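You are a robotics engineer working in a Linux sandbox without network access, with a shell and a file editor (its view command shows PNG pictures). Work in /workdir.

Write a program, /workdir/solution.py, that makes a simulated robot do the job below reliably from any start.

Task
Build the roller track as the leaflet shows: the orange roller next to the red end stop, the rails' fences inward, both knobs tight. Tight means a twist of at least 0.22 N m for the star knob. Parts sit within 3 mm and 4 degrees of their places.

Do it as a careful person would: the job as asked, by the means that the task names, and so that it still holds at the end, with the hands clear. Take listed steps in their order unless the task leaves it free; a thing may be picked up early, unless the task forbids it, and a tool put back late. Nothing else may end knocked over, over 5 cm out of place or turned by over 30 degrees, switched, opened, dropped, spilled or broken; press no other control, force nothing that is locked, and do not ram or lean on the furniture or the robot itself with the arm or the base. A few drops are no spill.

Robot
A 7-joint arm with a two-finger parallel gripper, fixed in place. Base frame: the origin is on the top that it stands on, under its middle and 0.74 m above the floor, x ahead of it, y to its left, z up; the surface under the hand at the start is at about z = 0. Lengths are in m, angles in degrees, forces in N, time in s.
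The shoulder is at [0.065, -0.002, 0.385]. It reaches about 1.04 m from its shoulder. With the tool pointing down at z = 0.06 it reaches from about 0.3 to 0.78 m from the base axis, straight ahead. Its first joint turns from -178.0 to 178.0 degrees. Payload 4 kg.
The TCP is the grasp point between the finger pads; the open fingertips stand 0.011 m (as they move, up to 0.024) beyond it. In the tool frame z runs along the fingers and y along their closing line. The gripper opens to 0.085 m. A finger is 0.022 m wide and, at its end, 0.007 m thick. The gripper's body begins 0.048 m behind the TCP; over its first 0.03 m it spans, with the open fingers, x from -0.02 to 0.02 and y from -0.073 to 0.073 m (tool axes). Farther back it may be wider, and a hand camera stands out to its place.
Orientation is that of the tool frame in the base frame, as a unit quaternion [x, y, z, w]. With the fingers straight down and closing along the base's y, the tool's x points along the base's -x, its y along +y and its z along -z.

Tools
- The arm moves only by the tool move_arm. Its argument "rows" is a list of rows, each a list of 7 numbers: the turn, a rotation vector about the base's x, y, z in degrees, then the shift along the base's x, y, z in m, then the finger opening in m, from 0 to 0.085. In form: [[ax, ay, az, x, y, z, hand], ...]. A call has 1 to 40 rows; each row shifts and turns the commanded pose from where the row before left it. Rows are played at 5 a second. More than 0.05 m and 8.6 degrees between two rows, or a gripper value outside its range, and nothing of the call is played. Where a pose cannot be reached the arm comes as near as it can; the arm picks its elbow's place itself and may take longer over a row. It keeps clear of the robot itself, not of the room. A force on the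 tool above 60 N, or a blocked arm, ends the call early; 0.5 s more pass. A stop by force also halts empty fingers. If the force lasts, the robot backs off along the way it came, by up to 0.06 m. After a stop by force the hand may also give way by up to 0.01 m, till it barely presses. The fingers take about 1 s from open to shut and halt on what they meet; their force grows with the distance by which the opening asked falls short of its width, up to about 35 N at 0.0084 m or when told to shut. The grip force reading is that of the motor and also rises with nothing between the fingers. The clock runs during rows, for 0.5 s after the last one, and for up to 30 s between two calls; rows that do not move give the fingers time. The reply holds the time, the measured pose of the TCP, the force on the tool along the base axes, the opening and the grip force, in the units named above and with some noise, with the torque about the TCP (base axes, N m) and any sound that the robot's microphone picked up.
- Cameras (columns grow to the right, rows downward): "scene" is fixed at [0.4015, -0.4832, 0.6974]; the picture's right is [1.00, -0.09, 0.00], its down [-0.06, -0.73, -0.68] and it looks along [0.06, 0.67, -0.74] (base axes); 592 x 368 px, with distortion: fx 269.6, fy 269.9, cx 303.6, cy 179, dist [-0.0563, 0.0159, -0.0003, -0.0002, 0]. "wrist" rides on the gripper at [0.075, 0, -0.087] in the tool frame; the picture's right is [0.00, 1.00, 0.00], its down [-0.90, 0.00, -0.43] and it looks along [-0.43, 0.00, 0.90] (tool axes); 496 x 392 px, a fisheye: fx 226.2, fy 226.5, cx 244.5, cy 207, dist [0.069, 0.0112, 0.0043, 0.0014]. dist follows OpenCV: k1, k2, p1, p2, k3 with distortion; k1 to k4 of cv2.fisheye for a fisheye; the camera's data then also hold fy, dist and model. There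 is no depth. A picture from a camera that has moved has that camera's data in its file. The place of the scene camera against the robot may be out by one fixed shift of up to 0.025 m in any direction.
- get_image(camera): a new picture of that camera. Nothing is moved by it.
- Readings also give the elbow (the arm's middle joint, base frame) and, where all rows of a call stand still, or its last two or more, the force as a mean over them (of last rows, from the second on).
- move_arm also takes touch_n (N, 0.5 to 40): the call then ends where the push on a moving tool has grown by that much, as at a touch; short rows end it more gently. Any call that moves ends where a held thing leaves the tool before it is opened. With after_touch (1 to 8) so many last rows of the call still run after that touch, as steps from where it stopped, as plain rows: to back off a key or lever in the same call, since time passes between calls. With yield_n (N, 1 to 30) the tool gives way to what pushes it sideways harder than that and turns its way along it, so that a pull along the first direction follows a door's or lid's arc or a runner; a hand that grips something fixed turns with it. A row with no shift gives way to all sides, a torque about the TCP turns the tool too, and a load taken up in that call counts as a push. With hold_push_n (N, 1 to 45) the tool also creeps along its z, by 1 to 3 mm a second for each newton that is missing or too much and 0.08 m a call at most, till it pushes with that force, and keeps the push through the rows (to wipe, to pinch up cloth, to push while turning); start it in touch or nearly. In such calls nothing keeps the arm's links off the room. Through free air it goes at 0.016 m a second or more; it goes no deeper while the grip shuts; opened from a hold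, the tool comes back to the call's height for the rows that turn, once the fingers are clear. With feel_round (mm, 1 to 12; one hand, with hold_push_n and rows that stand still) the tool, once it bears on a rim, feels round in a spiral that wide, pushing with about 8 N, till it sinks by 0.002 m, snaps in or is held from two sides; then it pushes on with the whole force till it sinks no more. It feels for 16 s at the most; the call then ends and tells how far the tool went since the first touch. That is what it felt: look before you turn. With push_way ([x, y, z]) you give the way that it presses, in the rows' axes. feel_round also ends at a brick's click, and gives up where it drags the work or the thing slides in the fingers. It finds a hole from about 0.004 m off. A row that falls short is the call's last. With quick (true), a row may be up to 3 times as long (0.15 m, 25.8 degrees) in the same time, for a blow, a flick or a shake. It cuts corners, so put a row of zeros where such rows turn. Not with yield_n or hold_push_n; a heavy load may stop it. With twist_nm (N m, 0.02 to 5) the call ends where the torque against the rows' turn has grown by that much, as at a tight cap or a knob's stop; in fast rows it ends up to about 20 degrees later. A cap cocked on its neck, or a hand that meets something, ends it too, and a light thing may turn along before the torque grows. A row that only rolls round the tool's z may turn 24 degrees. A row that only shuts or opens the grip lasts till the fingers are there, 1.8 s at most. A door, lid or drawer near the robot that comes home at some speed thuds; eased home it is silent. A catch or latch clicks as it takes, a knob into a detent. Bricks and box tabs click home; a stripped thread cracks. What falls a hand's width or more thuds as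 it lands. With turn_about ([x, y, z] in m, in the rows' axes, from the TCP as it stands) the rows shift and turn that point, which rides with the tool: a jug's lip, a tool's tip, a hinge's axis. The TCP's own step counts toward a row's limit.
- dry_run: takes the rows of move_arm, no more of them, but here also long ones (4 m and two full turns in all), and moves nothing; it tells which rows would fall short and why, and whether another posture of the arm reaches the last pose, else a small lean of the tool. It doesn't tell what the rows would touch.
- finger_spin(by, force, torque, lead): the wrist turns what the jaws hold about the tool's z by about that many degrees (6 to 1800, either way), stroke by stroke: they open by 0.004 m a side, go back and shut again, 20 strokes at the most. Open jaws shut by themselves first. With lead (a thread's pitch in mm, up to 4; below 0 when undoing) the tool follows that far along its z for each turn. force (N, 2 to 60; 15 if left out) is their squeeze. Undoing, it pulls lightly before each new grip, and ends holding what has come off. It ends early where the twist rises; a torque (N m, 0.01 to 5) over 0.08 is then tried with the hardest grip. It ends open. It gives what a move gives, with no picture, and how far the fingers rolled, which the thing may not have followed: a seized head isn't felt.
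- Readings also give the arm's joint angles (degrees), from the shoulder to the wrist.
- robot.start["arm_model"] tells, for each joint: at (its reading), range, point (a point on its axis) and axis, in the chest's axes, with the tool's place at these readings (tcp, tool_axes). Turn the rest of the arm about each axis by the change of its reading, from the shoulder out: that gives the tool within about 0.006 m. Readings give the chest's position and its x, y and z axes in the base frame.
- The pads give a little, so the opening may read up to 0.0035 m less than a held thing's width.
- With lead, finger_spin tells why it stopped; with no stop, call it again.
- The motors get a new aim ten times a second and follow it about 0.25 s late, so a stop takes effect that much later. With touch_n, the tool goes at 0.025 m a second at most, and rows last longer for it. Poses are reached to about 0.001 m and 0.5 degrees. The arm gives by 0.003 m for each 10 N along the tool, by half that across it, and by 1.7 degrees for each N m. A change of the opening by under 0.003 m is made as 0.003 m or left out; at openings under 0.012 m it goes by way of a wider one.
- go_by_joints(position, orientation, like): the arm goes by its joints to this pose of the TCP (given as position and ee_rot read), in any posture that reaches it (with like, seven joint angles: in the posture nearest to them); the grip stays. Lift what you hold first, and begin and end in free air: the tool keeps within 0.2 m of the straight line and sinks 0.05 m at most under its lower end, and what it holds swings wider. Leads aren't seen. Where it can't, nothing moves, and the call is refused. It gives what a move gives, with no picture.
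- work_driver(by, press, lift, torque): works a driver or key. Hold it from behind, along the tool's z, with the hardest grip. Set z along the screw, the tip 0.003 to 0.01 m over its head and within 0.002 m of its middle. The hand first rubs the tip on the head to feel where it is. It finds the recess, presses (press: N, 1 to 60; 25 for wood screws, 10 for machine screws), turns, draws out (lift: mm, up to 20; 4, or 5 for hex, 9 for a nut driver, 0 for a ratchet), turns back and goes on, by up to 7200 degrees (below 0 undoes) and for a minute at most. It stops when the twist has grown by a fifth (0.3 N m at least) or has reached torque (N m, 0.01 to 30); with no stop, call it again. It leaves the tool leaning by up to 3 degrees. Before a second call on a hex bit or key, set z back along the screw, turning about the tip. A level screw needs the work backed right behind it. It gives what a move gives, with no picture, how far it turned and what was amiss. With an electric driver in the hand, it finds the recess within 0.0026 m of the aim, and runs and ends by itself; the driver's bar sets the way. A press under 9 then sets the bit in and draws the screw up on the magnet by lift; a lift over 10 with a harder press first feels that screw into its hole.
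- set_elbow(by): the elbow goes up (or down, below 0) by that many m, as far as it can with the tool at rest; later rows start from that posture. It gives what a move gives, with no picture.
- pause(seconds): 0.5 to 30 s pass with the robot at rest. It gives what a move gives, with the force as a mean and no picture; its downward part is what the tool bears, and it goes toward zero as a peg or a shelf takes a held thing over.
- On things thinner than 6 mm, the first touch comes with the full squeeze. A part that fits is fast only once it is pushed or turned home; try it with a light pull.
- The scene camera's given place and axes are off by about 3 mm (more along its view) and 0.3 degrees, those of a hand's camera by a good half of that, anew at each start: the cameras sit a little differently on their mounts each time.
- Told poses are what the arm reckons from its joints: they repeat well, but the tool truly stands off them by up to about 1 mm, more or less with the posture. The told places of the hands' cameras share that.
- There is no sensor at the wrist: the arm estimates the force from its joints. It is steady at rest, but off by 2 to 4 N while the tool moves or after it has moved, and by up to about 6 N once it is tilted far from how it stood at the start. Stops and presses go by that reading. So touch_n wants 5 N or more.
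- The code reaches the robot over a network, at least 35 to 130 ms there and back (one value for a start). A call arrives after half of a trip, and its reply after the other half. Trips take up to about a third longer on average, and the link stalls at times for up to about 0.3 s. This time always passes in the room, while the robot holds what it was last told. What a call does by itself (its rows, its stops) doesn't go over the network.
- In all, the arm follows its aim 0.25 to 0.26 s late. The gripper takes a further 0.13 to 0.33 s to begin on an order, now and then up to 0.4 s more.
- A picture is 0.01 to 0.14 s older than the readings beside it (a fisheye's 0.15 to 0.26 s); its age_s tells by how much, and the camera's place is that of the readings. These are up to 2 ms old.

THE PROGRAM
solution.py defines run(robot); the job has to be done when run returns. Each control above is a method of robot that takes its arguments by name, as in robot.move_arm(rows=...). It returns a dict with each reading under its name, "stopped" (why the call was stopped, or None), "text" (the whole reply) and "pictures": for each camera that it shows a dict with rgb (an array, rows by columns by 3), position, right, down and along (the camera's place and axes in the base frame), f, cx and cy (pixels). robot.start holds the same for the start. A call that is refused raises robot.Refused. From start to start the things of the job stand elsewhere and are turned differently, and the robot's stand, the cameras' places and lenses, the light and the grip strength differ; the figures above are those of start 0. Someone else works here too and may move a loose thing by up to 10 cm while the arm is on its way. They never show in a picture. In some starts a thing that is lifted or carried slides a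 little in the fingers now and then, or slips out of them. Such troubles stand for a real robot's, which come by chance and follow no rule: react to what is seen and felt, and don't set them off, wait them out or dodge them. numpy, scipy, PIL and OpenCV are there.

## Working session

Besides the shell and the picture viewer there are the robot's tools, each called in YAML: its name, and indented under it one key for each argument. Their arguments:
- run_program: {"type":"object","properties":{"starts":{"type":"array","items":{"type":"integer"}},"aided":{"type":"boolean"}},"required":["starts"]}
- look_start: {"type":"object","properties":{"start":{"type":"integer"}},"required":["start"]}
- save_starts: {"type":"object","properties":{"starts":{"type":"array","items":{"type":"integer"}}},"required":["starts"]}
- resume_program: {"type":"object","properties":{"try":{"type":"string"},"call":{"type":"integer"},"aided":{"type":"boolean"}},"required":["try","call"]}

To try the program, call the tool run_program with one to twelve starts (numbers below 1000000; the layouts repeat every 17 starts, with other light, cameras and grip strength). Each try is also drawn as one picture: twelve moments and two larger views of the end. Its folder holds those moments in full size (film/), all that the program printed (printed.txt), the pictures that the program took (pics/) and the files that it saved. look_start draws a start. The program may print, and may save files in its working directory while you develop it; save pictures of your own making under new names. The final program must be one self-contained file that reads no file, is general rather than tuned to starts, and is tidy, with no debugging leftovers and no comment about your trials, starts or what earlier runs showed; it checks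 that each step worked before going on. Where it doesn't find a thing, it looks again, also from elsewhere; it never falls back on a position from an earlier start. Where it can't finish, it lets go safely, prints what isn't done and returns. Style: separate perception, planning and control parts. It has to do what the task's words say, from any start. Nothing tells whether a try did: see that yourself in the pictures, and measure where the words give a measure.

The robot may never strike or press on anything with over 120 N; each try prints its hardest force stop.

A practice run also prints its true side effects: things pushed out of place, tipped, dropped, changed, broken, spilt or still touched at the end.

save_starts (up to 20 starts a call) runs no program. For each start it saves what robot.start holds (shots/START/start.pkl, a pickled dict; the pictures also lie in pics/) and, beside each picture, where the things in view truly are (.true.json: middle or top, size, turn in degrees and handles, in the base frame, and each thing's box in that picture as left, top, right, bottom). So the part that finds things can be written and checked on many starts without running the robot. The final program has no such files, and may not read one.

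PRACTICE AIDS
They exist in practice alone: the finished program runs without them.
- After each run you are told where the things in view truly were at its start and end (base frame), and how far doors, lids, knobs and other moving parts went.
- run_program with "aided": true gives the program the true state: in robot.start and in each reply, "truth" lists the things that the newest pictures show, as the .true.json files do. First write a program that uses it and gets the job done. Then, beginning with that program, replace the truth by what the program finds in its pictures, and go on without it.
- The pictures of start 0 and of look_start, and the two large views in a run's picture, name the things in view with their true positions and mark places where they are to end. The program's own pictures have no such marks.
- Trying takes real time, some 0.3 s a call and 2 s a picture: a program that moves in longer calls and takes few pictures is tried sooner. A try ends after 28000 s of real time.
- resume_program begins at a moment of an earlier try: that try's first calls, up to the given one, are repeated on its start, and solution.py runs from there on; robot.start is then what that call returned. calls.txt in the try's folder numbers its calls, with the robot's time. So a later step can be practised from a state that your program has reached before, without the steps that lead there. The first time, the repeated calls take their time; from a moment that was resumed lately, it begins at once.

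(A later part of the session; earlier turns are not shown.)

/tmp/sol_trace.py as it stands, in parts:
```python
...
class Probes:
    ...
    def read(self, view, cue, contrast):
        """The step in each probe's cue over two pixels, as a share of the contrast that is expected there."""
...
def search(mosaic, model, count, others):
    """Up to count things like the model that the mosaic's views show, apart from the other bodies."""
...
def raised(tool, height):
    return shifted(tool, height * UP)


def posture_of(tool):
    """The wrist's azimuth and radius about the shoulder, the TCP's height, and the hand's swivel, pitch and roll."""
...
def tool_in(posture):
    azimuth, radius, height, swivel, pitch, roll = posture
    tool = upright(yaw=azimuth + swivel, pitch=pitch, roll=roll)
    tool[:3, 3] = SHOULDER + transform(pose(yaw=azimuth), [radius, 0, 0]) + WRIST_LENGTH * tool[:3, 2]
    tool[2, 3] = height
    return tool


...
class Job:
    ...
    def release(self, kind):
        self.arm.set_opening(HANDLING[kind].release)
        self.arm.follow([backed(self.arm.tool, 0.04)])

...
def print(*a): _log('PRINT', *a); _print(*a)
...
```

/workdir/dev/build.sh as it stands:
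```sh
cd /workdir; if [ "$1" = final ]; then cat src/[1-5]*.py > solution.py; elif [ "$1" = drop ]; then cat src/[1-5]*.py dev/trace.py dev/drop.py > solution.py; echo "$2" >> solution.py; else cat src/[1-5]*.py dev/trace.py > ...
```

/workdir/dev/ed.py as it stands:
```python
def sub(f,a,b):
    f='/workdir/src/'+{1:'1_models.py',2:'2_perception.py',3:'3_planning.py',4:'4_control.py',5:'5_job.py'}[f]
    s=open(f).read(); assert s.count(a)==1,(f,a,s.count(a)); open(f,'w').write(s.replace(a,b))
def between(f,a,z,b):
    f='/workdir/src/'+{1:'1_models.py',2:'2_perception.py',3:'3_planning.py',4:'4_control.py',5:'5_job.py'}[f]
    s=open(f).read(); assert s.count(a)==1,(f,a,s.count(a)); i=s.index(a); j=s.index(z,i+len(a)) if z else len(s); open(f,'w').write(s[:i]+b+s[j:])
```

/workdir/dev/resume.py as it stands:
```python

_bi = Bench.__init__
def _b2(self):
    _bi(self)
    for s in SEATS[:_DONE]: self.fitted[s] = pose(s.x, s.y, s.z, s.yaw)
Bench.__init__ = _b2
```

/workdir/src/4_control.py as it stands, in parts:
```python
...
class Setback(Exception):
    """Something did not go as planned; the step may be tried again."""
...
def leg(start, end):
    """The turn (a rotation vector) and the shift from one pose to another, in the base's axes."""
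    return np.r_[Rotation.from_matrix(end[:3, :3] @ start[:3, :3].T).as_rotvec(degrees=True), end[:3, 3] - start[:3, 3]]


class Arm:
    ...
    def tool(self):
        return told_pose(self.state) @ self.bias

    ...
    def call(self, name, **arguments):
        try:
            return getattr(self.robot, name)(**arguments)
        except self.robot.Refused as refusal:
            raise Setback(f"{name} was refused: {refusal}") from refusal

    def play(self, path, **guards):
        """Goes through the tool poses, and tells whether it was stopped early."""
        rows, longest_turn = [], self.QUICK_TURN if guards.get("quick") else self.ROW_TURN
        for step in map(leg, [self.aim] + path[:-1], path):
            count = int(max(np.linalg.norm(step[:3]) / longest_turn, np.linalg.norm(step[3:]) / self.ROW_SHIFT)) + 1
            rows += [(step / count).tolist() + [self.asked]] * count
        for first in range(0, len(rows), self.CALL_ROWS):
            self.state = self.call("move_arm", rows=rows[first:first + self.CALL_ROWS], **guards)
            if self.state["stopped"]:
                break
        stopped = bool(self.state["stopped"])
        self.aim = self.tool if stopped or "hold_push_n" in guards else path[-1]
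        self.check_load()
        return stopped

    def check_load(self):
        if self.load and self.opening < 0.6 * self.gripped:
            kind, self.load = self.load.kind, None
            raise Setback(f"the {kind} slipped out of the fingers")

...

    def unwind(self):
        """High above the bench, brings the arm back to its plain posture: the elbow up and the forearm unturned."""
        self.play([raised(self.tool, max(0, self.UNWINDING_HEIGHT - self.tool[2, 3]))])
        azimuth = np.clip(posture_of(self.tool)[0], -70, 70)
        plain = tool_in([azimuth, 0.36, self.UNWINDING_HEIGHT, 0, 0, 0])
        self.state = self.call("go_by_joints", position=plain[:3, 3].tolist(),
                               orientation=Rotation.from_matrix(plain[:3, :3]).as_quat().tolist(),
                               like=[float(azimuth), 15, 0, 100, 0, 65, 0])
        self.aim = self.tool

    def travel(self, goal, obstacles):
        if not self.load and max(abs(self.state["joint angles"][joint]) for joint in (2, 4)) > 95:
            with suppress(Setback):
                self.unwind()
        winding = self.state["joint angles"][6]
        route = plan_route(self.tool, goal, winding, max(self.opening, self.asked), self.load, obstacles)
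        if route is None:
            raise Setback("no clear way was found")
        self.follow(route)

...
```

resume_program:
  try: "034_start275"
  call: 169

```text
start 275: the program ran to its end; ended at 248 s after 3 calls; force stops 0; side effects: none; picture: runs/035_start275/film.png
truly, at the start (base frame, m): steel roller middle [0.33, 0.637, 0.019], turned -90.0 degrees; steel roller middle [0.33, 0.413, 0.019], turned -90.0 degrees; steel roller middle [0.33, 0.525, 0.019], turned -90.0 degrees; steel roller middle [0.33, 0.469, 0.019], turned -90.0 degrees; brake roller middle [0.33, 0.581, 0.019], turned -90.0 degrees; guide rail middle [0.374, 0.005, 0.013], turned 3.0 degrees; guide rail middle [0.281, -0.093, 0.013], turned -8.0 degrees; star knob middle [0.145, -0.219, 0.02], turned -29.0 degrees; star knob middle [0.328, -0.179, 0.02], turned -169.0 degrees; track frame middle [0.33, 0.2, 0.039], turned -90.0 degrees; leaflet middle [0.623, 0.285, 0.133], turned -87.0 degrees
truly, at the end (base frame, m): steel roller middle [0.33, 0.151, 0.038], turned -90.0 degrees; steel roller middle [0.33, 0.32, 0.038], turned -90.0 degrees; steel roller middle [0.33, 0.208, 0.038], turned -90.0 degrees; steel roller middle [0.33, 0.265, 0.038], turned -90.0 degrees; brake roller middle [0.33, 0.096, 0.038], turned -90.0 degrees; guide rail middle [0.231, 0.201, 0.059], turned 90.0 degrees; guide rail middle [0.429, 0.2, 0.059], turned -90.0 degrees; star knob middle [0.227, 0.2, 0.076], turned 80.0 degrees; star knob middle [0.328, -0.179, 0.02], turned -169.0 degrees; track frame middle [0.33, 0.2, 0.039], turned -90.0 degrees; leaflet middle [0.623, 0.285, 0.133], turned -87.0 degrees
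[0.2298, 0.2005, 0.3781] [-23.0, 34.5, -107.1, 112.5, -149.7, -81.5, 106.9] [0.269, -0.1041, 0.7351]
{'arm_model': {'at': [46.64, 24.37, -7.61, 98.66, 3.72, 57.22, 124.42], 'range': [[-175.0, 175.0], [-126.0, 126.0], [-175.0, 175.0], [2.0, 145.0], [-175.0, 175.0], [-117.0, 117.0], [-175.0, 175.0]], 'point': [[0.06, 0.0, -0.1283], [0.0639, -0.0037, 0.0], [0.1281, 0.055, 0.1917], [0.1826, 0.1219, 0.3837], [0.2765, 0.2703, 0.2712], [0.3267, 0.3438, 0.2138], [0.3265, 0.344, 0.0463]], 'axis': [[0.0, 0.0, 1.0], [-0.727, 0.6866, 0.0], [-0.2833, -0.2999, -0.9109], [-0.8035, 0.5928, 0.0547], [-0.475, -0.6937, 0.5415], [-0.8251, 0.5651, 0.0001], [0.0001, 0.0, 1.0]], 'slides': [False, False, False, False, False, False, False], 'tcp': [0.3265, 0.344, -0.0957], 'tool_axes': [[-1.0, -0.0003, 0.0001], [-0.0003, 1.0, 0.0001], [-0.0001, 0.0, -1.0]]}}
refused 48.024851745342744 0.36 0.38 it found no way there; nothing moved
refused 48.024851745342744 0.3 0.38 it found no way there; nothing moved
OK 48.024851745342744 0.42 0.38 248.0 [0.3411, 0.312, 0.38] [47.5, 16.7, -0.2, 91.6, -0.2, 71.6, 0.4]
```

```bash
cd /workdir; cat > dev/j2.py <<'E'
import re,glob,numpy as np,collections
S=collections.defaultdict(list)
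for f in sorted(glob.glob('/workdir/runs/0[123][0-9]_*/trace.txt')):
    if int(f.split('/')[-2][:3])<19: continue
    for l in open(f):
        m=re.search(r' miss \[([^]]*)\]',l)
        if m and l[0]=='#':
            v=np.array(m[1].split(),float); who=l.split()[2].split('.'); k='.'.join(who[-2:])+(' P' if 'hold_push' in l else '')
            tail=re.search(r' J \[[^]]*\](.*) miss',l)[1].strip()[:30]
            S[k,re.sub(r'[\d.]+','',tail)].append((np.linalg.norm(v[3:]),f.split('/')[-2]+l.split()[0]))
for k,v in sorted(S.items()):
    v.sort(); a=np.array([x[0] for x in v])
    if a.max()>2.5: print(k,len(a),'p99 %.1f'%np.percentile(a,99),'n>5:',(a>5).sum(),[(round(x,1),y) for x,y in v[-3:]])
E
python3 dev/j2.py | cut -c1-260
```

```text
('release.set_opening', '') 911 p99 1.9 n>5: 0 [(np.float64(2.2), '034_start274#238'), (np.float64(2.3), '024_start15#736'), (np.float64(2.7), '019_start222#286')]
('stroke.turn', 'out of reach, approached as fa') 7 p99 146.1 n>5: 7 [(np.float64(145.1), '034_start275#181'), (np.float64(145.1), '034_start275#185'), (np.float64(146.2), '034_start275#177')]
('tighten.follow', 'out of reach, approached as fa') 8 p99 26.5 n>5: 8 [(np.float64(25.0), '034_start275#183'), (np.float64(25.6), '034_start275#179'), (np.float64(26.6), '034_start275#175')]
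('tighten.set_opening', '') 1286 p99 1.3 n>5: 7 [(np.float64(145.0), '034_start275#182'), (np.float64(145.1), '034_start275#186'), (np.float64(146.2), '034_start275#178')]
('travel.follow', '') 6446 p99 0.6 n>5: 3 [(np.float64(13.2), '021_start1#497'), (np.float64(14.8), '021_start1#533'), (np.float64(15.0), '021_start1#479')]
('travel.follow', 'out of reach, approached as fa') 12 p99 118.1 n>5: 11 [(np.float64(104.9), '020_start3#365'), (np.float64(109.9), '020_start3#367'), (np.float64(119.1), '020_start3#371')]
('travel.follow', 'stops so far:  stopped in row') 1 p99 33.3 n>5: 1 [(np.float64(33.3), '021_start0#242')]
('travel.follow', 'stops so far: , the hardest a') 29 p99 15.3 n>5: 1 [(np.float64(0.5), '022_start5#297'), (np.float64(1.9), '022_start0#533'), (np.float64(20.6), '022_start5#283')]
```

```bash
cd /workdir; python3 - <<'E'
exec(open('/workdir/dev/ed.py').read())
sub(4,'''        stopped = bool(self.state["stopped"])
        self.aim = self.tool if stopped or "hold_push_n" in guards else path[-1]
        self.check_load()
        return stopped
''','''        stopped = bool(self.state["stopped"])
        astray = not stopped and np.linalg.norm(leg(self.tool, path[-1])[:3]) > self.ROW_TURN
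        self.aim = self.tool if stopped or astray or "hold_push_n" in guards else path[-1]
        self.check_load()
        if astray:
            raise Setback("the arm can't turn the hand that far")
        return stopped
''')
between(4,'''    def unwind(self):''','''        winding = self.state["joint angles"][6]''','''    def wound_up(self):
        _, _, upper_arm, _, forearm, wrist, _ = self.state["joint angles"]
        return max(abs(upper_arm), abs(forearm)) > 95 or wrist < -30

    def unwind(self):
        """High above the bench, brings the arm back to its plain posture: the elbow up and the forearm unturned."""
        self.play([raised(self.tool, max(0, self.UNWINDING_HEIGHT - self.tool[2, 3]))])
        here = posture_of(self.tool)[0]
        for aside, radius in itertools.product((0, -30, 30, -60, 60), (0.36, 0.42, 0.30)):
            azimuth = float(np.clip(here + aside, -70, 70))
            plain = tool_in([azimuth, radius, self.UNWINDING_HEIGHT, 0, 0, 0])
            with suppress(Setback):
                self.state = self.call("go_by_joints", position=plain[:3, 3].tolist(),
                                       orientation=Rotation.from_matrix(plain[:3, :3]).as_quat().tolist(),
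                                       like=[azimuth, 15, 0, 100, 0, 65, 0])
                self.aim = self.tool
                return

    def travel(self, goal, obstacles):
        if not self.load and self.wound_up():
            self.unwind()
''')
E
cat dev/ed.py; sed -n 48,110p src/4_control.py
```

```text
def sub(f,a,b):
    f='/workdir/src/'+{1:'1_models.py',2:'2_perception.py',3:'3_planning.py',4:'4_control.py',5:'5_job.py'}[f]
    s=open(f).read(); assert s.count(a)==1,(f,a,s.count(a)); open(f,'w').write(s.replace(a,b))
def between(f,a,z,b):
    f='/workdir/src/'+{1:'1_models.py',2:'2_perception.py',3:'3_planning.py',4:'4_control.py',5:'5_job.py'}[f]
    s=open(f).read(); assert s.count(a)==1,(f,a,s.count(a)); i=s.index(a); j=s.index(z,i+len(a)) if z else len(s); open(f,'w').write(s[:i]+b+s[j:])
    def call(self, name, **arguments):
        try:
            return getattr(self.robot, name)(**arguments)
        except self.robot.Refused as refusal:
            raise Setback(f"{name} was refused: {refusal}") from refusal

    def play(self, path, **guards):
        """Goes through the tool poses, and tells whether it was stopped early."""
        rows, longest_turn = [], self.QUICK_TURN if guards.get("quick") else self.ROW_TURN
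        for step in map(leg, [self.aim] + path[:-1], path):
            count = int(max(np.linalg.norm(step[:3]) / longest_turn, np.linalg.norm(step[3:]) / self.ROW_SHIFT)) + 1
            rows += [(step / count).tolist() + [self.asked]] * count
        for first in range(0, len(rows), self.CALL_ROWS):
            self.state = self.call("move_arm", rows=rows[first:first + self.CALL_ROWS], **guards)
            if self.state["stopped"]:
                break
        stopped = bool(self.state["stopped"])
        astray = not stopped and np.linalg.norm(leg(self.tool, path[-1])[:3]) > self.ROW_TURN
        self.aim = self.tool if stopped or astray or "hold_push_n" in guards else path[-1]
        self.check_load()
        if astray:
            raise Setback("the arm can't turn the hand that far")
        return stopped

    def check_load(self):
        if self.load and self.opening < 0.6 * self.gripped:
            kind, self.load = self.load.kind, None
            raise Setback(f"the {kind} slipped out of the fingers")

    def rest(self, seconds=0.5):
        self.state = self.call("pause", seconds=seconds)
        self.check_load()

    def follow(self, path, **guards):
        """Goes through tool poses that lie in free air."""
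        stopped, self.aim = self.play(path, **guards), self.tool
        if stopped:
            self.rest(1.0)
        if stopped or np.linalg.norm(self.tool[:3, 3] - path[-1][:3, 3]) > 0.012:
            raise Setback("the arm was held up on its way")

    def wound_up(self):
        _, _, upper_arm, _, forearm, wrist, _ = self.state["joint angles"]
        return max(abs(upper_arm), abs(forearm)) > 95 or wrist < -30

    def unwind(self):
        """High above the bench, brings the arm back to its plain posture: the elbow up and the forearm unturned."""
        self.play([raised(self.tool, max(0, self.UNWINDING_HEIGHT - self.tool[2, 3]))])
        here = posture_of(self.tool)[0]
        for aside, radius in itertools.product((0, -30, 30, -60, 60), (0.36, 0.42, 0.30)):
            azimuth = float(np.clip(here + aside, -70, 70))
            plain = tool_in([azimuth, radius, self.UNWINDING_HEIGHT, 0, 0, 0])
            with suppress(Setback):
                self.state = self.call("go_by_joints", position=plain[:3, 3].tolist(),
                                       orientation=Rotation.from_matrix(plain[:3, :3]).as_quat().tolist(),
                                       like=[azimuth, 15, 0, 100, 0, 65, 0])
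                self.aim = self.tool
                return

    def travel(self, goal, obstacles):
        if not self.load and self.wound_up():
            self.unwind()
        winding = self.state["joint angles"][6]
```

```bash
cd /workdir; python3 - <<'E'
exec(open('/workdir/dev/ed.py').read())
sub(4,'''        self.play([raised(self.tool, max(0, self.UNWINDING_HEIGHT - self.tool[2, 3]))])
        here =''','''        with suppress(Setback):
            self.play([raised(self.tool, max(0, self.UNWINDING_HEIGHT - self.tool[2, 3]))])
        here =''')
E
(cat src/[1-5]*.py dev/trace.py dev/resume.py; echo "_DONE = 7"; echo "Job.TRIES = 3") > solution.py; python3 -m py_compile solution.py
```

```text
(no output)
```

resume_program:
  try: "034_start275"
  call: 168

```text
start 275: the program ran to its end; ended at 617 s after 185 calls; force stops 0; side effects: none; picture: runs/036_start275/film.png
truly, at the start (base frame, m): steel roller middle [0.33, 0.637, 0.019], turned -90.0 degrees; steel roller middle [0.33, 0.413, 0.019], turned -90.0 degrees; steel roller middle [0.33, 0.525, 0.019], turned -90.0 degrees; steel roller middle [0.33, 0.469, 0.019], turned -90.0 degrees; brake roller middle [0.33, 0.581, 0.019], turned -90.0 degrees; guide rail middle [0.374, 0.005, 0.013], turned 3.0 degrees; guide rail middle [0.281, -0.093, 0.013], turned -8.0 degrees; star knob middle [0.145, -0.219, 0.02], turned -29.0 degrees; star knob middle [0.328, -0.179, 0.02], turned -169.0 degrees; track frame middle [0.33, 0.2, 0.039], turned -90.0 degrees; leaflet middle [0.623, 0.285, 0.133], turned -87.0 degrees
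truly, at the end (base frame, m): steel roller middle [0.33, 0.151, 0.038], turned -90.0 degrees; steel roller middle [0.33, 0.319, 0.038], turned -90.0 degrees; steel roller middle [0.33, 0.208, 0.038], turned -90.0 degrees; steel roller middle [0.33, 0.264, 0.038], turned -90.0 degrees; brake roller middle [0.33, 0.096, 0.038], turned -90.0 degrees; guide rail middle [0.231, 0.201, 0.059], turned 90.0 degrees; guide rail middle [0.429, 0.2, 0.059], turned -90.0 degrees; star knob middle [0.227, 0.2, 0.068], turned 99.0 degrees; star knob middle [0.433, 0.2, 0.068], turned -101.0 degrees; track frame middle [0.33, 0.2, 0.039], turned -90.0 degrees; leaflet middle [0.623, 0.285, 0.133], turned -87.0 degrees
The roller track is built.
```

```bash
cd /workdir; f=$(ls -d runs/036*)/trace.txt; head -5 $f | cut -c1-250; grep -n "PRINT\|UNWIND" $f; tail -12 $f | cut -c1-220
```

```text
    UNWIND
#1 238.3 travel._uw.unwind 6  [0.2305, 0.2011, 0.3795] y19.9 p3.0 r0.1 F [0.0, 3.2, -1.4] T [-0.52, -0.22, -0.1] g 0.0852 0.1 J [-23, 34, -107, 112, -149, -81, 107] miss [ 0.  -0.1 -0.5  0.2 -0.1 -0. ]
#2 250.9 survey.travel._uw.unwind 0 ['position', 'orientation', 'like'] [0.3408, 0.3121, 0.38] y47.6 p0.0 r0.3 F [-1.4, 2.3, -0.4] T [-0.44, -0.16, -0.24] g 0.0852 0.0 J [46, 16, 0, 91, 0, 71, 0]
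#3 253.5 survey.travel.follow 10  [0.1579, 0.3675, 0.32] y75.2 p-14.9 r-0.2 F [0.4, 1.7, 1.0] T [-0.44, -0.01, 0.1] g 0.0852 0.1 J [61, 6, -15, 119, 3, 39, -3] miss [-0.5  0.3  0.  -0.1 -0.2  0.2]
#4 254.6 survey.shoot.rest 0  [0.1587, 0.3672, 0.3204] y75.2 p-15.1 r-0.2 F [0.4, 1.8, 1.2] T [-0.46, 0.02, 0.11] g 0.0852 0.0 J [60, 6, -15, 119, 3, 39, -3]
1:    UNWIND
184:PRINT The roller track is built.
#175 603.1 stroke.resists.turn 1  [0.4328, 0.1996, 0.0981] y-90.6 p-0.2 r0.1 F [1.6, 0.9, -2.3] T [-0.17, 0.1, 0.59] g 0.0324 31.7 J [46, 45, 26, 112, -37, 31, -84] miss [ 0.1  0.4 -0.  -0.2 -0.1  1. ]
#176 605.2 tighten.tighten.set_opening 1  [0.4329, 0.1997, 0.0987] y-91.8 p-0.2 r0.1 F [0.2, 1.4, -0.8] T [-0.36, -0.27, -0.12] g 0.0492 0.1 J [46, 45, 27, 112, -38, 31, -84] miss [ 0.2  0.5  0.6 -0.2 -0.1 -0.2]
#177 609.7 tighten.tighten.follow 16 ['quick'] [0.4329, 0.2002, 0.0989] y148.1 p-0.0 r-0.0 F [-1.5, 3.1, -0.4] T [-0.57, -0.29, -0.14] g 0.0492 0.1 J [7, 48, -31, 110, 43, 33, 80] miss [ 0.1 -0.   0.8 -0.   0.  -0.3]
#178 611.0 tighten.stroke.set_opening 1  [0.4322, 0.2005, 0.0989] y148.2 p-0.0 r-0.0 F [-0.9, 2.2, 1.5] T [-0.93, 0.23, -0.02] g 0.0329 32.3 J [7, 48, -31, 110, 43, 33, 80] miss [-0.7  0.3  0.   0.  -0.   0.1]
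#179 611.8 stroke.resists.turn 1  [0.4322, 0.2006, 0.0989] y144.8 p-0.0 r0.3 F [-2.6, 0.6, 4.5] T [-0.55, -0.61, 0.62] g 0.0329 31.6 J [7, 48, -30, 110, 42, 33, 77] miss [-0.6  0.4  0.8 -0.2  0.2  1.4]
#180 612.5 stroke.resists.turn 1  [0.4323, 0.2006, 0.0987] y140.0 p-0.1 r0.3 F [0.0, 0.9, 3.4] T [-0.59, 0.28, 0.93] g 0.0329 31.7 J [8, 47, -29, 110, 41, 33, 74] miss [-0.5  0.4  0.6 -0.2  0.3  1.6]
#181 613.3 stroke.resists.turn 1  [0.4321, 0.2009, 0.0986] y135.2 p-0.1 r0.1 F [-0.4, -0.1, 0.5] T [-0.23, -0.1, 0.96] g 0.0336 31.3 J [9, 47, -28, 110, 40, 32, 70] miss [-0.8  0.7  0.5 -0.1  0.2  1.8]
#182 615.2 tighten.release.set_opening 1  [0.4325, 0.1999, 0.0976] y133.6 p-0.2 r0.2 F [0.0, 3.0, -0.9] T [-0.53, -0.01, 0.01] g 0.0492 0.1 J [9, 47, -27, 110, 39, 32, 69] miss [-0.4 -0.3 -0.5 -0.   0.3  0.2]
#183 615.9 tighten.release.follow 1  [0.4318, 0.1996, 0.1372] y133.6 p-0.1 r0.2 F [-0.3, 0.6, -2.1] T [-0.16, -0.09, -0.15] g 0.0492 0.0 J [6, 43, -31, 109, 36, 37, 72] miss [-0.9 -0.3 -0.4 -0.  -0.1  0. ]
#184 616.9 let_go 2  [0.4325, 0.1998, 0.2004] y133.6 p-0.1 r0.2 F [0.3, 1.8, -0.4] T [-0.47, -0.09, -0.28] g 0.0492 0.1 J [2, 36, -37, 106, 30, 46, 77] miss [0.7 0.2 0.2 0.  0.  0. ]
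PRINT The roller track is built.
real time 548.9012746810913 cpu 25.046951866
```

```bash
cd /workdir; cp -r src old/src_036; cat > dev/j3.py <<'E'
import re,glob,sys,numpy as np,collections
for f in sorted(glob.glob(f'/workdir/runs/{sys.argv[1]}_*/trace.txt')):
    L=open(f).read().split('\n'); low=collections.defaultdict(lambda:1); F=0; tight=[]; snd=collections.Counter(); fr=0
    for i,l in enumerate(L):
        m=re.match(r'    fit\d+ v\d+ (\S+) (.*) s([\d.]+) w',l)
        if m and m[1].split('.')[-1] in('locate_frame','inspect'): k=m[1].split('.')[-1][:3]+' '+m[2][:5]; low[k]=min(low[k],float(m[3]))
        m=re.search(r' F \[([^]]*)\]',l)
        if m: F=max(F,np.linalg.norm(np.array(m[1].split(','),float)))
        if 'tighten.release.set_opening' in l: p=L[i-1]; tight.append((re.search(r' T \[([^]]*)\]',p)[1].split(', ')[2],re.search(r' g (\S+)',p)[1]))
        for s in re.findall(r'(?:sound|heard)[^\[]*',l): snd[s[:50]]+=1
        fr+='feel_round' in l
    print(f.split('/')[-2][-3:],'F%.0f'%F,'fr',fr,tight,dict(low),dict(snd))
E
python3 dev/j3.py 034 | tr -d "'"; sh dev/build.sh
```

```text
267 F10 fr 1 [(1.37, 0.0336), (0.76, 0.0341)] {loc frame: 0.64, ins steel: 0.53, ins orang: 0.86, ins rail: 0.89} {}
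268 F11 fr 0 [(0.81, 0.0339), (0.75, 0.0339)] {loc frame: 0.59, ins steel: 0.49, ins orang: 0.81, ins rail: 0.82} {}
269 F10 fr 1 [(0.7, 0.0346), (0.84, 0.0346)] {loc frame: 0.65, ins steel: 0.46, ins orang: 0.78, ins rail: 0.76} {}
270 F10 fr 2 [(1.17, 0.0336), (1.24, 0.0329)] {loc frame: 0.62, ins steel: 0.47, ins orang: 0.82, ins rail: 0.83} {}
271 F12 fr 1 [(1.11, 0.0344), (1.05, 0.0344)] {loc frame: 0.56, ins steel: 0.58, ins orang: 0.83, ins rail: 0.82} {}
272 F8 fr 1 [(0.63, 0.0349), (0.69, 0.0351)] {loc frame: 0.6, ins steel: 0.55, ins orang: 0.85, ins rail: 0.75} {}
273 F9 fr 1 [(1.28, 0.034), (1.05, 0.0328)] {loc frame: 0.69, ins steel: 0.56, ins orang: 0.84, ins rail: 0.87} {}
274 F9 fr 1 [(1.21, 0.0328), (1.27, 0.0333)] {loc frame: 0.67, ins steel: 0.55, ins orang: 0.78, ins rail: 0.82} {}
275 F11 fr 0 [(0.9, 0.0336), (0.89, 0.0343)] {loc frame: 0.67, ins steel: 0.55, ins orang: 0.82, ins rail: 0.82} {}
276 F7 fr 1 [(0.77, 0.0336), (0.57, 0.0343)] {loc frame: 0.65, ins steel: 0.53, ins orang: 0.85, ins rail: 0.78} {}
277 F14 fr 1 [(0.85, 0.034), (0.99, 0.034)] {loc frame: 0.52, ins steel: 0.54, ins orang: 0.88, ins rail: 0.84} {}
278 F8 fr 1 [(0.94, 0.0336), (0.78, 0.0345)] {loc frame: 0.56, ins steel: 0.51, ins orang: 0.82, ins rail: 0.79} {}
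2052 solution.py
```

run_program:
  starts: [279,280,281,282,283,284,285,286,287,288,289,292]

```text
start 279: the program ran to its end; ended at 563 s after 357 calls; force stops 0; side effects: none; picture: runs/037_start279/film.png
truly, at the start (base frame, m): steel roller middle [0.33, 0.537, 0.019], turned -90.0 degrees; steel roller middle [0.33, 0.313, 0.019], turned -90.0 degrees; steel roller middle [0.33, 0.425, 0.019], turned -90.0 degrees; steel roller middle [0.33, 0.369, 0.019], turned -90.0 degrees; brake roller middle [0.33, 0.481, 0.019], turned -90.0 degrees; guide rail middle [0.322, -0.114, 0.013], turned 7.0 degrees; guide rail middle [0.377, -0.223, 0.013], turned 17.0 degrees; star knob middle [0.19, -0.304, 0.02], turned -11.0 degrees; star knob middle [0.315, -0.329, 0.02], turned -94.0 degrees; leaflet middle [0.62, 0.179, 0.133], turned -79.0 degrees; track frame middle [0.33, 0.1, 0.039], turned -90.0 degrees
truly, at the end (base frame, m): steel roller middle [0.33, 0.053, 0.038], turned -90.0 degrees; steel roller middle [0.33, 0.22, 0.038], turned -90.0 degrees; steel roller middle [0.331, 0.107, 0.038], turned -90.0 degrees; steel roller middle [0.33, 0.165, 0.038], turned -90.0 degrees; brake roller middle [0.33, -0.003, 0.038], turned -90.0 degrees; guide rail middle [0.429, 0.101, 0.059], turned -90.0 degrees; guide rail middle [0.231, 0.1, 0.059], turned 90.0 degrees; star knob middle [0.433, 0.1, 0.068], turned 68.0 degrees; star knob middle [0.227, 0.1, 0.068], turned -38.0 degrees; track frame middle [0.33, 0.1, 0.039], turned -90.0 degrees; leaflet middle [0.62, 0.179, 0.133], turned -79.0 degrees
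The roller track is built.

start 280: the program ran to its end; ended at 540 s after 324 calls; force stops 0; side effects: none; picture: runs/037_start280/film.png
truly, at the start (base frame, m): steel roller middle [0.33, 0.737, 0.019], turned -90.0 degrees; steel roller middle [0.33, 0.513, 0.019], turned -90.0 degrees; steel roller middle [0.33, 0.625, 0.019], turned -90.0 degrees; steel roller middle [0.33, 0.569, 0.019], turned -90.0 degrees; brake roller middle [0.33, 0.681, 0.019], turned -90.0 degrees; guide rail middle [0.333, 0.096, 0.013], turned -5.0 degrees; guide rail middle [0.294, -0.033, 0.013], turned 3.0 degrees; star knob middle [0.256, -0.191, 0.02], turned -147.0 degrees; star knob middle [0.393, -0.116, 0.02], turned 37.0 degrees; track frame middle [0.33, 0.3, 0.039], turned -90.0 degrees; leaflet middle [0.595, 0.246, 0.133], turned -92.0 degrees
truly, at the end (base frame, m): steel roller middle [0.33, 0.252, 0.038], turned -90.0 degrees; steel roller middle [0.329, 0.419, 0.038], turned -90.0 degrees; steel roller middle [0.331, 0.308, 0.038], turned -90.0 degrees; steel roller middle [0.331, 0.364, 0.038], turned -90.0 degrees; brake roller middle [0.33, 0.196, 0.038], turned -90.0 degrees; guide rail middle [0.231, 0.3, 0.059], turned 90.0 degrees; guide rail middle [0.429, 0.3, 0.059], turned -90.0 degrees; star knob middle [0.227, 0.3, 0.068], turned -71.0 degrees; star knob middle [0.433, 0.3, 0.068], turned 83.0 degrees; leaflet middle [0.595, 0.246, 0.133], turned -92.0 degrees; track frame middle [0.33, 0.3, 0.039], turned -90.0 degrees
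The roller track is built.

start 281: the program ran to its end; ended at 561 s after 358 calls; force stops 0; side effects: none; picture: runs/037_start281/film.png
truly, at the start (base frame, m): steel roller middle [0.33, 0.587, 0.019], turned -90.0 degrees; steel roller middle [0.33, 0.363, 0.019], turned -90.0 degrees; steel roller middle [0.33, 0.475, 0.019], turned -90.0 degrees; steel roller middle [0.33, 0.419, 0.019], turned -90.0 degrees; brake roller middle [0.33, 0.531, 0.019], turned -90.0 degrees; guide rail middle [0.299, -0.07, 0.013], turned 10.0 degrees; guide rail middle [0.393, -0.186, 0.013], turned -14.0 degrees; star knob middle [0.153, -0.342, 0.02], turned 101.0 degrees; star knob middle [0.36, -0.35, 0.02], turned 175.0 degrees; leaflet middle [0.649, 0.141, 0.133], turned -82.0 degrees; track frame middle [0.33, 0.15, 0.039], turned -90.0 degrees
truly, at the end (base frame, m): steel roller middle [0.33, 0.158, 0.038], turned -90.0 degrees; steel roller middle [0.33, 0.269, 0.038], turned -90.0 degrees; steel roller middle [0.33, 0.102, 0.038], turned -90.0 degrees; steel roller middle [0.33, 0.213, 0.038], turned -90.0 degrees; brake roller middle [0.33, 0.046, 0.038], turned -90.0 degrees; guide rail middle [0.231, 0.15, 0.059], turned 90.0 degrees; guide rail middle [0.428, 0.15, 0.059], turned -90.0 degrees; star knob middle [0.433, 0.15, 0.068], turned -169.0 degrees; star knob middle [0.227, 0.15, 0.068], turned -89.0 degrees; track frame middle [0.33, 0.15, 0.039], turned -90.0 degrees; leaflet middle [0.649, 0.141, 0.133], turned -82.0 degrees
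The roller track is built.

start 282: the program ran to its end; ended at 563 s after 324 calls; force stops 0; side effects: none; picture: runs/037_start282/film.png
truly, at the start (base frame, m): steel roller middle [0.33, 0.637, 0.019], turned -90.0 degrees; steel roller middle [0.33, 0.413, 0.019], turned -90.0 degrees; steel roller middle [0.33, 0.525, 0.019], turned -90.0 degrees; steel roller middle [0.33, 0.469, 0.019], turned -90.0 degrees; brake roller middle [0.33, 0.581, 0.019], turned -90.0 degrees; guide rail middle [0.276, -0.036, 0.013], turned -1.0 degrees; guide rail middle [0.349, -0.099, 0.013], turned -2.0 degrees; star knob middle [0.282, -0.17, 0.02], turned -129.0 degrees; star knob middle [0.525, -0.213, 0.02], turned -48.0 degrees; leaflet middle [0.628, 0.257, 0.133], turned -96.0 degrees; track frame middle [0.33, 0.2, 0.039], turned -90.0 degrees
truly, at the end (base frame, m): steel roller middle [0.331, 0.208, 0.038], turned -90.0 degrees; steel roller middle [0.33, 0.319, 0.038], turned -90.0 degrees; steel roller middle [0.33, 0.151, 0.038], turned -90.0 degrees; steel roller middle [0.33, 0.265, 0.038], turned -90.0 degrees; brake roller middle [0.331, 0.097, 0.038], turned -90.0 degrees; guide rail middle [0.429, 0.201, 0.059], turned -90.0 degrees; guide rail middle [0.231, 0.201, 0.059], turned 90.0 degrees; star knob middle [0.227, 0.2, 0.068], turned -71.0 degrees; star knob middle [0.433, 0.2, 0.068], turned 27.0 degrees; track frame middle [0.33, 0.2, 0.039], turned -90.0 degrees; leaflet middle [0.628, 0.257, 0.133], turned -96.0 degrees
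The roller track is built.

start 283: the program ran to its end; ended at 558 s after 357 calls; force stops 0; side effects: none; picture: runs/037_start283/film.png
truly, at the start (base frame, m): steel roller middle [0.33, 0.537, 0.019], turned -90.0 degrees; steel roller middle [0.33, 0.313, 0.019], turned -90.0 degrees; steel roller middle [0.33, 0.425, 0.019], turned -90.0 degrees; steel roller middle [0.33, 0.369, 0.019], turned -90.0 degrees; brake roller middle [0.33, 0.481, 0.019], turned -90.0 degrees; guide rail middle [0.304, -0.129, 0.013], turned -179.0 degrees; guide rail middle [0.415, -0.206, 0.013], turned -6.0 degrees; star knob middle [0.203, -0.228, 0.02], turned 177.0 degrees; star knob middle [0.306, -0.354, 0.02], turned 79.0 degrees; track frame middle [0.33, 0.1, 0.039], turned -90.0 degrees
truly, at the end (base frame, m): steel roller middle [0.329, 0.108, 0.038], turned -90.0 degrees; steel roller middle [0.331, 0.221, 0.038], turned -90.0 degrees; steel roller middle [0.33, 0.053, 0.038], turned -90.0 degrees; steel roller middle [0.331, 0.164, 0.038], turned -90.0 degrees; brake roller middle [0.33, -0.004, 0.038], turned -90.0 degrees; guide rail middle [0.428, 0.1, 0.059], turned -90.0 degrees; guide rail middle [0.231, 0.101, 0.059], turned 90.0 degrees; star knob middle [0.433, 0.1, 0.068], turned -116.0 degrees; star knob middle [0.227, 0.1, 0.068], turned 137.0 degrees; track frame middle [0.33, 0.1, 0.039], turned -90.0 degrees; leaflet middle [0.634, 0.097, 0.133], turned -94.0 degrees
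The roller track is built.

start 284: the program ran to its end; ended at 658 s after 397 calls; force stops 0; side effects: none; picture: runs/037_start284/film.png
truly, at the start (base frame, m): steel roller middle [0.28, 0.587, 0.019], turned -90.0 degrees; steel roller middle [0.28, 0.363, 0.019], turned -90.0 degrees; steel roller middle [0.28, 0.475, 0.019], turned -90.0 degrees; steel roller middle [0.28, 0.419, 0.019], turned -90.0 degrees; brake roller middle [0.28, 0.531, 0.019], turned -90.0 degrees; guide rail middle [0.23, -0.099, 0.013], turned 1.0 degrees; guide rail middle [0.27, -0.165, 0.013], turned 3.0 degrees; star knob middle [0.229, -0.311, 0.02], turned 85.0 degrees; star knob middle [0.434, -0.236, 0.02], turned 19.0 degrees; leaflet middle [0.566, 0.209, 0.133], turned -73.0 degrees; track frame middle [0.28, 0.15, 0.039], turned -90.0 degrees
truly, at the end (base frame, m): steel roller middle [0.28, 0.158, 0.038], turned -90.0 degrees; steel roller middle [0.28, 0.269, 0.038], turned -90.0 degrees; steel roller middle [0.28, 0.102, 0.038], turned -90.0 degrees; steel roller middle [0.28, 0.213, 0.038], turned -90.0 degrees; brake roller middle [0.28, 0.047, 0.038], turned -90.0 degrees; guide rail middle [0.181, 0.151, 0.059], turned 90.0 degrees; guide rail middle [0.379, 0.151, 0.059], turned -90.0 degrees; star knob middle [0.177, 0.15, 0.068], turned 161.0 degrees; star knob middle [0.383, 0.15, 0.068], turned 74.0 degrees; track frame middle [0.28, 0.15, 0.039], turned -90.0 degrees; leaflet middle [0.566, 0.209, 0.133], turned -73.0 degrees
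Setback: the knob slipped out of the fingers
The roller track is built.

start 285: the program ran to its end; ended at 562 s after 337 calls; force stops 0; side effects: none; picture: runs/037_start285/film.png
truly, at the start (base frame, m): steel roller middle [0.33, 0.637, 0.019], turned -90.0 degrees; steel roller middle [0.33, 0.413, 0.019], turned -90.0 degrees; steel roller middle [0.33, 0.525, 0.019], turned -90.0 degrees; steel roller middle [0.33, 0.469, 0.019], turned -90.0 degrees; brake roller middle [0.33, 0.581, 0.019], turned -90.0 degrees; guide rail middle [0.293, 0.003, 0.013], turned -3.0 degrees; guide rail middle [0.26, -0.117, 0.013], turned -13.0 degrees; star knob middle [0.249, -0.235, 0.02], turned 174.0 degrees; star knob middle [0.312, -0.22, 0.02], turned 110.0 degrees; track frame middle [0.33, 0.2, 0.039], turned -90.0 degrees; leaflet middle [0.581, 0.273, 0.133], turned -95.0 degrees
truly, at the end (base frame, m): steel roller middle [0.33, 0.207, 0.038], turned -90.0 degrees; steel roller middle [0.331, 0.319, 0.038], turned -90.0 degrees; steel roller middle [0.331, 0.151, 0.038], turned -90.0 degrees; steel roller middle [0.33, 0.264, 0.038], turned -90.0 degrees; brake roller middle [0.33, 0.096, 0.038], turned -90.0 degrees; guide rail middle [0.429, 0.2, 0.059], turned -90.0 degrees; guide rail middle [0.23, 0.2, 0.059], turned 90.0 degrees; star knob middle [0.433, 0.2, 0.068], turned -102.0 degrees; star knob middle [0.227, 0.199, 0.068], turned 157.0 degrees; leaflet middle [0.581, 0.273, 0.133], turned -95.0 degrees; track frame middle [0.33, 0.2, 0.039], turned -90.0 degrees
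The roller track is built.

start 286: the program ran to its end; ended at 562 s after 323 calls; force stops 0; side effects: none; picture: runs/037_start286/film.png
truly, at the start (base frame, m): steel roller middle [0.33, 0.737, 0.019], turned -90.0 degrees; steel roller middle [0.33, 0.513, 0.019], turned -90.0 degrees; steel roller middle [0.33, 0.625, 0.019], turned -90.0 degrees; steel roller middle [0.33, 0.569, 0.019], turned -90.0 degrees; brake roller middle [0.33, 0.681, 0.019], turned -90.0 degrees; guide rail middle [0.29, 0.108, 0.013], turned 2.0 degrees; guide rail middle [0.424, -0.028, 0.013], turned -27.0 degrees; star knob middle [0.288, -0.17, 0.02], turned -59.0 degrees; star knob middle [0.423, -0.155, 0.02], turned -138.0 degrees; track frame middle [0.33, 0.3, 0.039], turned -90.0 degrees
truly, at the end (base frame, m): steel roller middle [0.33, 0.308, 0.038], turned -90.0 degrees; steel roller middle [0.331, 0.421, 0.038], turned -90.0 degrees; steel roller middle [0.33, 0.251, 0.038], turned -90.0 degrees; steel roller middle [0.33, 0.364, 0.038], turned -90.0 degrees; brake roller middle [0.329, 0.197, 0.038], turned -90.0 degrees; guide rail middle [0.23, 0.301, 0.059], turned 90.0 degrees; guide rail middle [0.428, 0.3, 0.059], turned -90.0 degrees; star knob middle [0.227, 0.3, 0.068], turned 58.0 degrees; star knob middle [0.433, 0.3, 0.068], turned -84.0 degrees; track frame middle [0.33, 0.3, 0.039], turned -90.0 degrees; leaflet middle [0.635, 0.377, 0.133], turned -85.0 degrees
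The roller track is built.

start 287: the program ran to its end; ended at 566 s after 356 calls; force stops 0; side effects: none; picture: runs/037_start287/film.png
truly, at the start (base frame, m): steel roller middle [0.613, 0.146, 0.019], turned -135.0 degrees; steel roller middle [0.455, -0.012, 0.019], turned -135.0 degrees; steel roller middle [0.534, 0.067, 0.019], turned -135.0 degrees; steel roller middle [0.494, 0.028, 0.019], turned -135.0 degrees; brake roller middle [0.573, 0.107, 0.019], turned -135.0 degrees; guide rail middle [0.13, -0.305, 0.013], turned -43.0 degrees; guide rail middle [0.031, -0.32, 0.013], turned -55.0 degrees; star knob middle [-0.104, -0.353, 0.02], turned 168.0 degrees; star knob middle [0.095, -0.617, 0.02], turned -117.0 degrees; leaflet middle [0.453, -0.462, 0.133], turned -134.0 degrees; track frame middle [0.304, -0.163, 0.039], turned -135.0 degrees
truly, at the end (base frame, m): steel roller middle [0.27, -0.195, 0.038], turned -135.0 degrees; steel roller middle [0.389, -0.078, 0.038], turned -135.0 degrees; steel roller middle [0.31, -0.156, 0.038], turned -135.0 degrees; steel roller middle [0.35, -0.117, 0.038], turned -135.0 degrees; brake roller middle [0.231, -0.236, 0.038], turned -135.0 degrees; guide rail middle [0.375, -0.232, 0.059], turned -135.0 degrees; guide rail middle [0.235, -0.093, 0.059], turned 45.0 degrees; star knob middle [0.377, -0.235, 0.068], turned -100.0 degrees; star knob middle [0.231, -0.089, 0.068], turned -30.0 degrees; track frame middle [0.304, -0.162, 0.039], turned -135.0 degrees; leaflet middle [0.453, -0.462, 0.133], turned -134.0 degrees
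The roller track is built.

start 288: the program ran to its end; ended at 579 s after 356 calls; force stops 0; side effects: none; picture: runs/037_start288/film.png
truly, at the start (base frame, m): steel roller middle [0.33, 0.587, 0.019], turned -90.0 degrees; steel roller middle [0.33, 0.363, 0.019], turned -90.0 degrees; steel roller middle [0.33, 0.475, 0.019], turned -90.0 degrees; steel roller middle [0.33, 0.419, 0.019], turned -90.0 degrees; brake roller middle [0.33, 0.531, 0.019], turned -90.0 degrees; guide rail middle [0.275, -0.077, 0.013], turned -175.0 degrees; guide rail middle [0.32, -0.148, 0.013], turned -3.0 degrees; star knob middle [0.231, -0.304, 0.02], turned 112.0 degrees; star knob middle [0.436, -0.244, 0.02], turned 29.0 degrees; track frame middle [0.33, 0.15, 0.039], turned -90.0 degrees
truly, at the end (base frame, m): steel roller middle [0.331, 0.157, 0.038], turned -90.0 degrees; steel roller middle [0.331, 0.271, 0.038], turned -90.0 degrees; steel roller middle [0.33, 0.101, 0.038], turned -90.0 degrees; steel roller middle [0.33, 0.213, 0.038], turned -90.0 degrees; brake roller middle [0.33, 0.046, 0.038], turned -90.0 degrees; guide rail middle [0.429, 0.151, 0.059], turned -90.0 degrees; guide rail middle [0.232, 0.151, 0.059], turned 90.0 degrees; star knob middle [0.227, 0.15, 0.068], turned -141.0 degrees; star knob middle [0.433, 0.15, 0.068], turned 79.0 degrees; track frame middle [0.33, 0.15, 0.039], turned -90.0 degrees; leaflet middle [0.626, 0.1, 0.133], turned -96.0 degrees
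The roller track is built.

start 289: the program ran to its end; ended at 531 s after 323 calls; force stops 0; side effects: none; picture: runs/037_start289/film.png
truly, at the start (base frame, m): steel roller middle [0.33, 0.637, 0.019], turned -90.0 degrees; steel roller middle [0.33, 0.413, 0.019], turned -90.0 degrees; steel roller middle [0.33, 0.525, 0.019], turned -90.0 degrees; steel roller middle [0.33, 0.469, 0.019], turned -90.0 degrees; brake roller middle [0.33, 0.581, 0.019], turned -90.0 degrees; guide rail middle [0.282, -0.014, 0.013], turned -3.0 degrees; guide rail middle [0.39, -0.123, 0.013], turned 0.0 degrees; star knob middle [0.414, -0.284, 0.02], turned 42.0 degrees; star knob middle [0.331, -0.224, 0.02], turned -117.0 degrees; leaflet middle [0.636, 0.245, 0.133], turned -86.0 degrees; track frame middle [0.33, 0.2, 0.039], turned -90.0 degrees
truly, at the end (base frame, m): steel roller middle [0.331, 0.209, 0.038], turned -90.0 degrees; steel roller middle [0.331, 0.319, 0.038], turned -90.0 degrees; steel roller middle [0.331, 0.151, 0.038], turned -90.0 degrees; steel roller middle [0.331, 0.264, 0.038], turned -90.0 degrees; brake roller middle [0.33, 0.097, 0.038], turned -90.0 degrees; guide rail middle [0.429, 0.201, 0.059], turned -90.0 degrees; guide rail middle [0.231, 0.201, 0.059], turned 90.0 degrees; star knob middle [0.433, 0.2, 0.068], turned 79.0 degrees; star knob middle [0.227, 0.2, 0.068], turned -20.0 degrees; track frame middle [0.33, 0.2, 0.039], turned -90.0 degrees; leaflet middle [0.636, 0.245, 0.133], turned -86.0 degrees
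The roller track is built.

start 292: the program ran to its end; ended at 559 s after 325 calls; force stops 0; side effects: none; picture: runs/037_start292/film.png
truly, at the start (base frame, m): steel roller middle [0.33, 0.637, 0.019], turned -90.0 degrees; steel roller middle [0.33, 0.413, 0.019], turned -90.0 degrees; steel roller middle [0.33, 0.525, 0.019], turned -90.0 degrees; steel roller middle [0.33, 0.469, 0.019], turned -90.0 degrees; brake roller middle [0.33, 0.581, 0.019], turned -90.0 degrees; guide rail middle [0.374, 0.005, 0.013], turned 3.0 degrees; guide rail middle [0.281, -0.093, 0.013], turned -8.0 degrees; star knob middle [0.145, -0.219, 0.02], turned -29.0 degrees; star knob middle [0.328, -0.179, 0.02], turned -169.0 degrees; track frame middle [0.33, 0.2, 0.039], turned -90.0 degrees; leaflet middle [0.623, 0.285, 0.133], turned -87.0 degrees
truly, at the end (base frame, m): steel roller middle [0.33, 0.207, 0.038], turned -90.0 degrees; steel roller middle [0.33, 0.319, 0.038], turned -90.0 degrees; steel roller middle [0.33, 0.151, 0.038], turned -90.0 degrees; steel roller middle [0.33, 0.265, 0.038], turned -90.0 degrees; brake roller middle [0.33, 0.096, 0.038], turned -90.0 degrees; guide rail middle [0.231, 0.201, 0.059], turned 90.0 degrees; guide rail middle [0.428, 0.2, 0.059], turned -90.0 degrees; star knob middle [0.227, 0.2, 0.068], turned 99.0 degrees; star knob middle [0.433, 0.2, 0.068], turned -107.0 degrees; track frame middle [0.33, 0.2, 0.039], turned -90.0 degrees; leaflet middle [0.623, 0.285, 0.133], turned -87.0 degrees
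The roller track is built.
```

```bash
cd /workdir; python3 dev/j3.py 037 | tr -d "'"; sh dev/build.sh final; python3 - <<'E'
import ast,re,collections
s=open('solution.py').read(); t=ast.parse(s)
names=set()
for n in ast.walk(t):
    if isinstance(n,(ast.FunctionDef,ast.ClassDef)): names.add(n.name)
    if isinstance(n,ast.Name) and isinstance(n.ctx,ast.Store): names.add(n.id)
    if isinstance(n,ast.Attribute) and isinstance(n.ctx,ast.Store): names.add(n.attr)
    if isinstance(n,ast.arg): names.add(n.arg)
    if isinstance(n,ast.alias): names.add(n.asname or n.name)
print('once only:',[n for n in names if len(re.findall(r'\b'+re.escape(n)+r'\b',s))<2])
print([ (i+1,l) for i,l in enumerate(s.split('\n')) if re.search(r'(?i)\b(trial |debug|todo|open\(|pickle|imwrite|truth|start \d|earlier|runs? show)',l)])
print([ (i+1,l.strip()) for i,l in enumerate(s.split('\n')) if 'print(' in l])
print(max(map(len,s.split('\n'))), 'trailing', sum(l!=l.rstrip() for l in s.split('\n')))
for tone in ("dark","pale","metal","yellow","orange","red","bare","covered","dull","trim","slate","not slate","grey","paper","ground"): print(tone, s.count('"'+tone+'"'), end='; ')
E
python3 -m pyflakes solution.py 2>&1 | head
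```

```text
279 F10 fr 1 [(0.67, 0.0337), (0.72, 0.0344)] {loc frame: 0.59, ins steel: 0.6, ins orang: 0.85, ins rail: 0.85} {}
280 F11 fr 0 [(1.1, 0.0329), (1.22, 0.0333)] {loc frame: 0.67, ins steel: 0.5, ins orang: 0.85, ins rail: 0.78} {}
281 F10 fr 1 [(1.12, 0.0333), (1.18, 0.0333)] {loc frame: 0.66, ins steel: 0.49, ins orang: 0.79, ins rail: 0.82} {}
282 F9 fr 3 [(0.72, 0.0347), (0.67, 0.0347)] {loc frame: 0.66, ins steel: 0.56, ins orang: 0.82, ins rail: 0.83} {}
283 F9 fr 0 [(1.2, 0.0333), (1.13, 0.0329)] {loc frame: 0.53, ins steel: 0.52, ins orang: 0.81, ins rail: 0.91} {}
284 F10 fr 1 [(1.13, 0.0328), (1.2, 0.0332)] {loc frame: 0.7, ins steel: 0.51, ins orang: 0.88, ins rail: 0.87} {heard: thud stopped in row 11: the held thing left: 1}
285 F9 fr 2 [(0.98, 0.034), (1.0, 0.0332)] {loc frame: 0.55, ins steel: 0.48, ins orang: 0.84, ins rail: 0.8} {}
286 F14 fr 2 [(0.76, 0.0339), (0.77, 0.0339)] {loc frame: 0.6, ins steel: 0.55, ins orang: 0.83, ins rail: 0.83} {}
287 F8 fr 2 [(0.82, 0.034), (0.51, 0.034)] {loc frame: 0.63, ins steel: 0.55, ins orang: 0.83, ins rail: 0.87} {}
288 F11 fr 1 [(0.71, 0.0339), (0.71, 0.0339)] {loc frame: 0.63, ins steel: 0.55, ins orang: 0.81, ins rail: 0.82} {}
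289 F9 fr 1 [(1.01, 0.0332), (1.0, 0.0335)] {loc frame: 0.69, ins steel: 0.51, ins orang: 0.84, ins rail: 0.79} {}
292 F11 fr 1 [(1.01, 0.0328), (1.1, 0.0332)] {loc frame: 0.7, ins steel: 0.54, ins orang: 0.8, ins rail: 0.7} {}
1983 solution.py
once only: []
[]
[(1971, 'print("Setback:", setback)'), (1983, 'print("Not done: " + ", ".join(left) if left else "The roller track is built.")')]
120 trailing 0
dark 12; pale 3; metal 3; yellow 8; orange 5; red 5; bare 6; covered 3; dull 2; trim 2; slate 3; not slate 3; grey 3; paper 2; ground 2; 
python3.13: No module named pyflakes
```

```bash
cd /workdir; cp solution.py old/final_037.py; cat dev/drop.py; sh dev/build.sh drop "_DROP_MAX, _ROLLERS, _DROP_P, _TIME = {'rail': 1, 'knob': 1}, True, {'rail': 0.65, 'knob': 0.65}, 1500"
```

```text
# ---- development only: injected drops ----
_D = {'rng': None, 'drops': Counter(), 'last': False}
_DROP_MAX, _DROP_LATE, _TIGHTEN, _ROLLERS, _TIME = {'rail': 2, 'knob': 2}, 0.0, False, False, 1500
_DROP_P = {}
_travel = Arm.travel
def _tr(self, goal, obstacles):
    if _D['rng'] is None: _D['rng'] = np.random.default_rng(int(self.robot.start['pictures']['wrist']['rgb'].sum()))
    if not (self.load and _D['drops'][self.load.kind] < _DROP_MAX.get(self.load.kind, 0) and traceback.extract_stack()[-2].name == 'aim' and self.tool[2, 3] < 0.2
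            and np.linalg.norm(self.tool[:2, 3] - goal[:2, 3]) > 0.08 and _D['rng'].random() < _DROP_P.get(self.load.kind, 1)):
        return _travel(self, goal, obstacles)
    path = plan_route(self.tool, goal, self.state["joint angles"][6], max(self.opening, self.asked), self.load, obstacles)
    if path is None: return _travel(self, goal, obstacles)
    rows = []
    for step in map(leg, [self.aim] + path[:-1], path):
        count = int(max(np.linalg.norm(step[:3]) / self.ROW_TURN, np.linalg.norm(step[3:]) / self.ROW_SHIFT)) + 1
        rows += [(step / count).tolist() + [0.0] for _ in range(count)]
    k = int(_D['rng'].integers(int(_DROP_LATE * len(rows)), len(rows))); rows = rows[:k + 4]; w = self.gripped + 0.012
    for r in rows[k:]: r[6] = w
    rows += [[0.0] * 6 + [w]] * 3
    _D['drops'][self.load.kind] += 1; print('DROP', self.load.kind, k, 'of', len(path))
    for first in range(0, len(rows), 40): self.state = self.call('move_arm', rows=rows[first:first + 40])
    self.aim = self.tool; self.play([self.aim])
Arm.travel = _tr
_tighten = Job.tighten
def _tg(self, seat):
    if _TIGHTEN: _tighten(self, seat)
    else: self.bench.tight.add(seat)
Job.tighten = _tg
_advance = Job.advance
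def _ad(self):
    if self.arm.state['time'] > _TIME or _D.get('misses', 0) >= 1: self.TRIES = 0; return
    try: _advance(self)
    except Setback as s:
        if 'was found' in str(s) or "get at" in str(s): _D['misses'] = _D.get('misses', 0) + 1
        raise
Job.advance = _ad
_build = Job.build
def _bu(self):
    if not _ROLLERS: del SEATS[:5]
    _build(self)
Job.build = _bu
_take_stock = Bench.take_stock
def _tk(self, views):
    _take_stock(self, views)
Bench.take_stock = _tk
2100 solution.py
```

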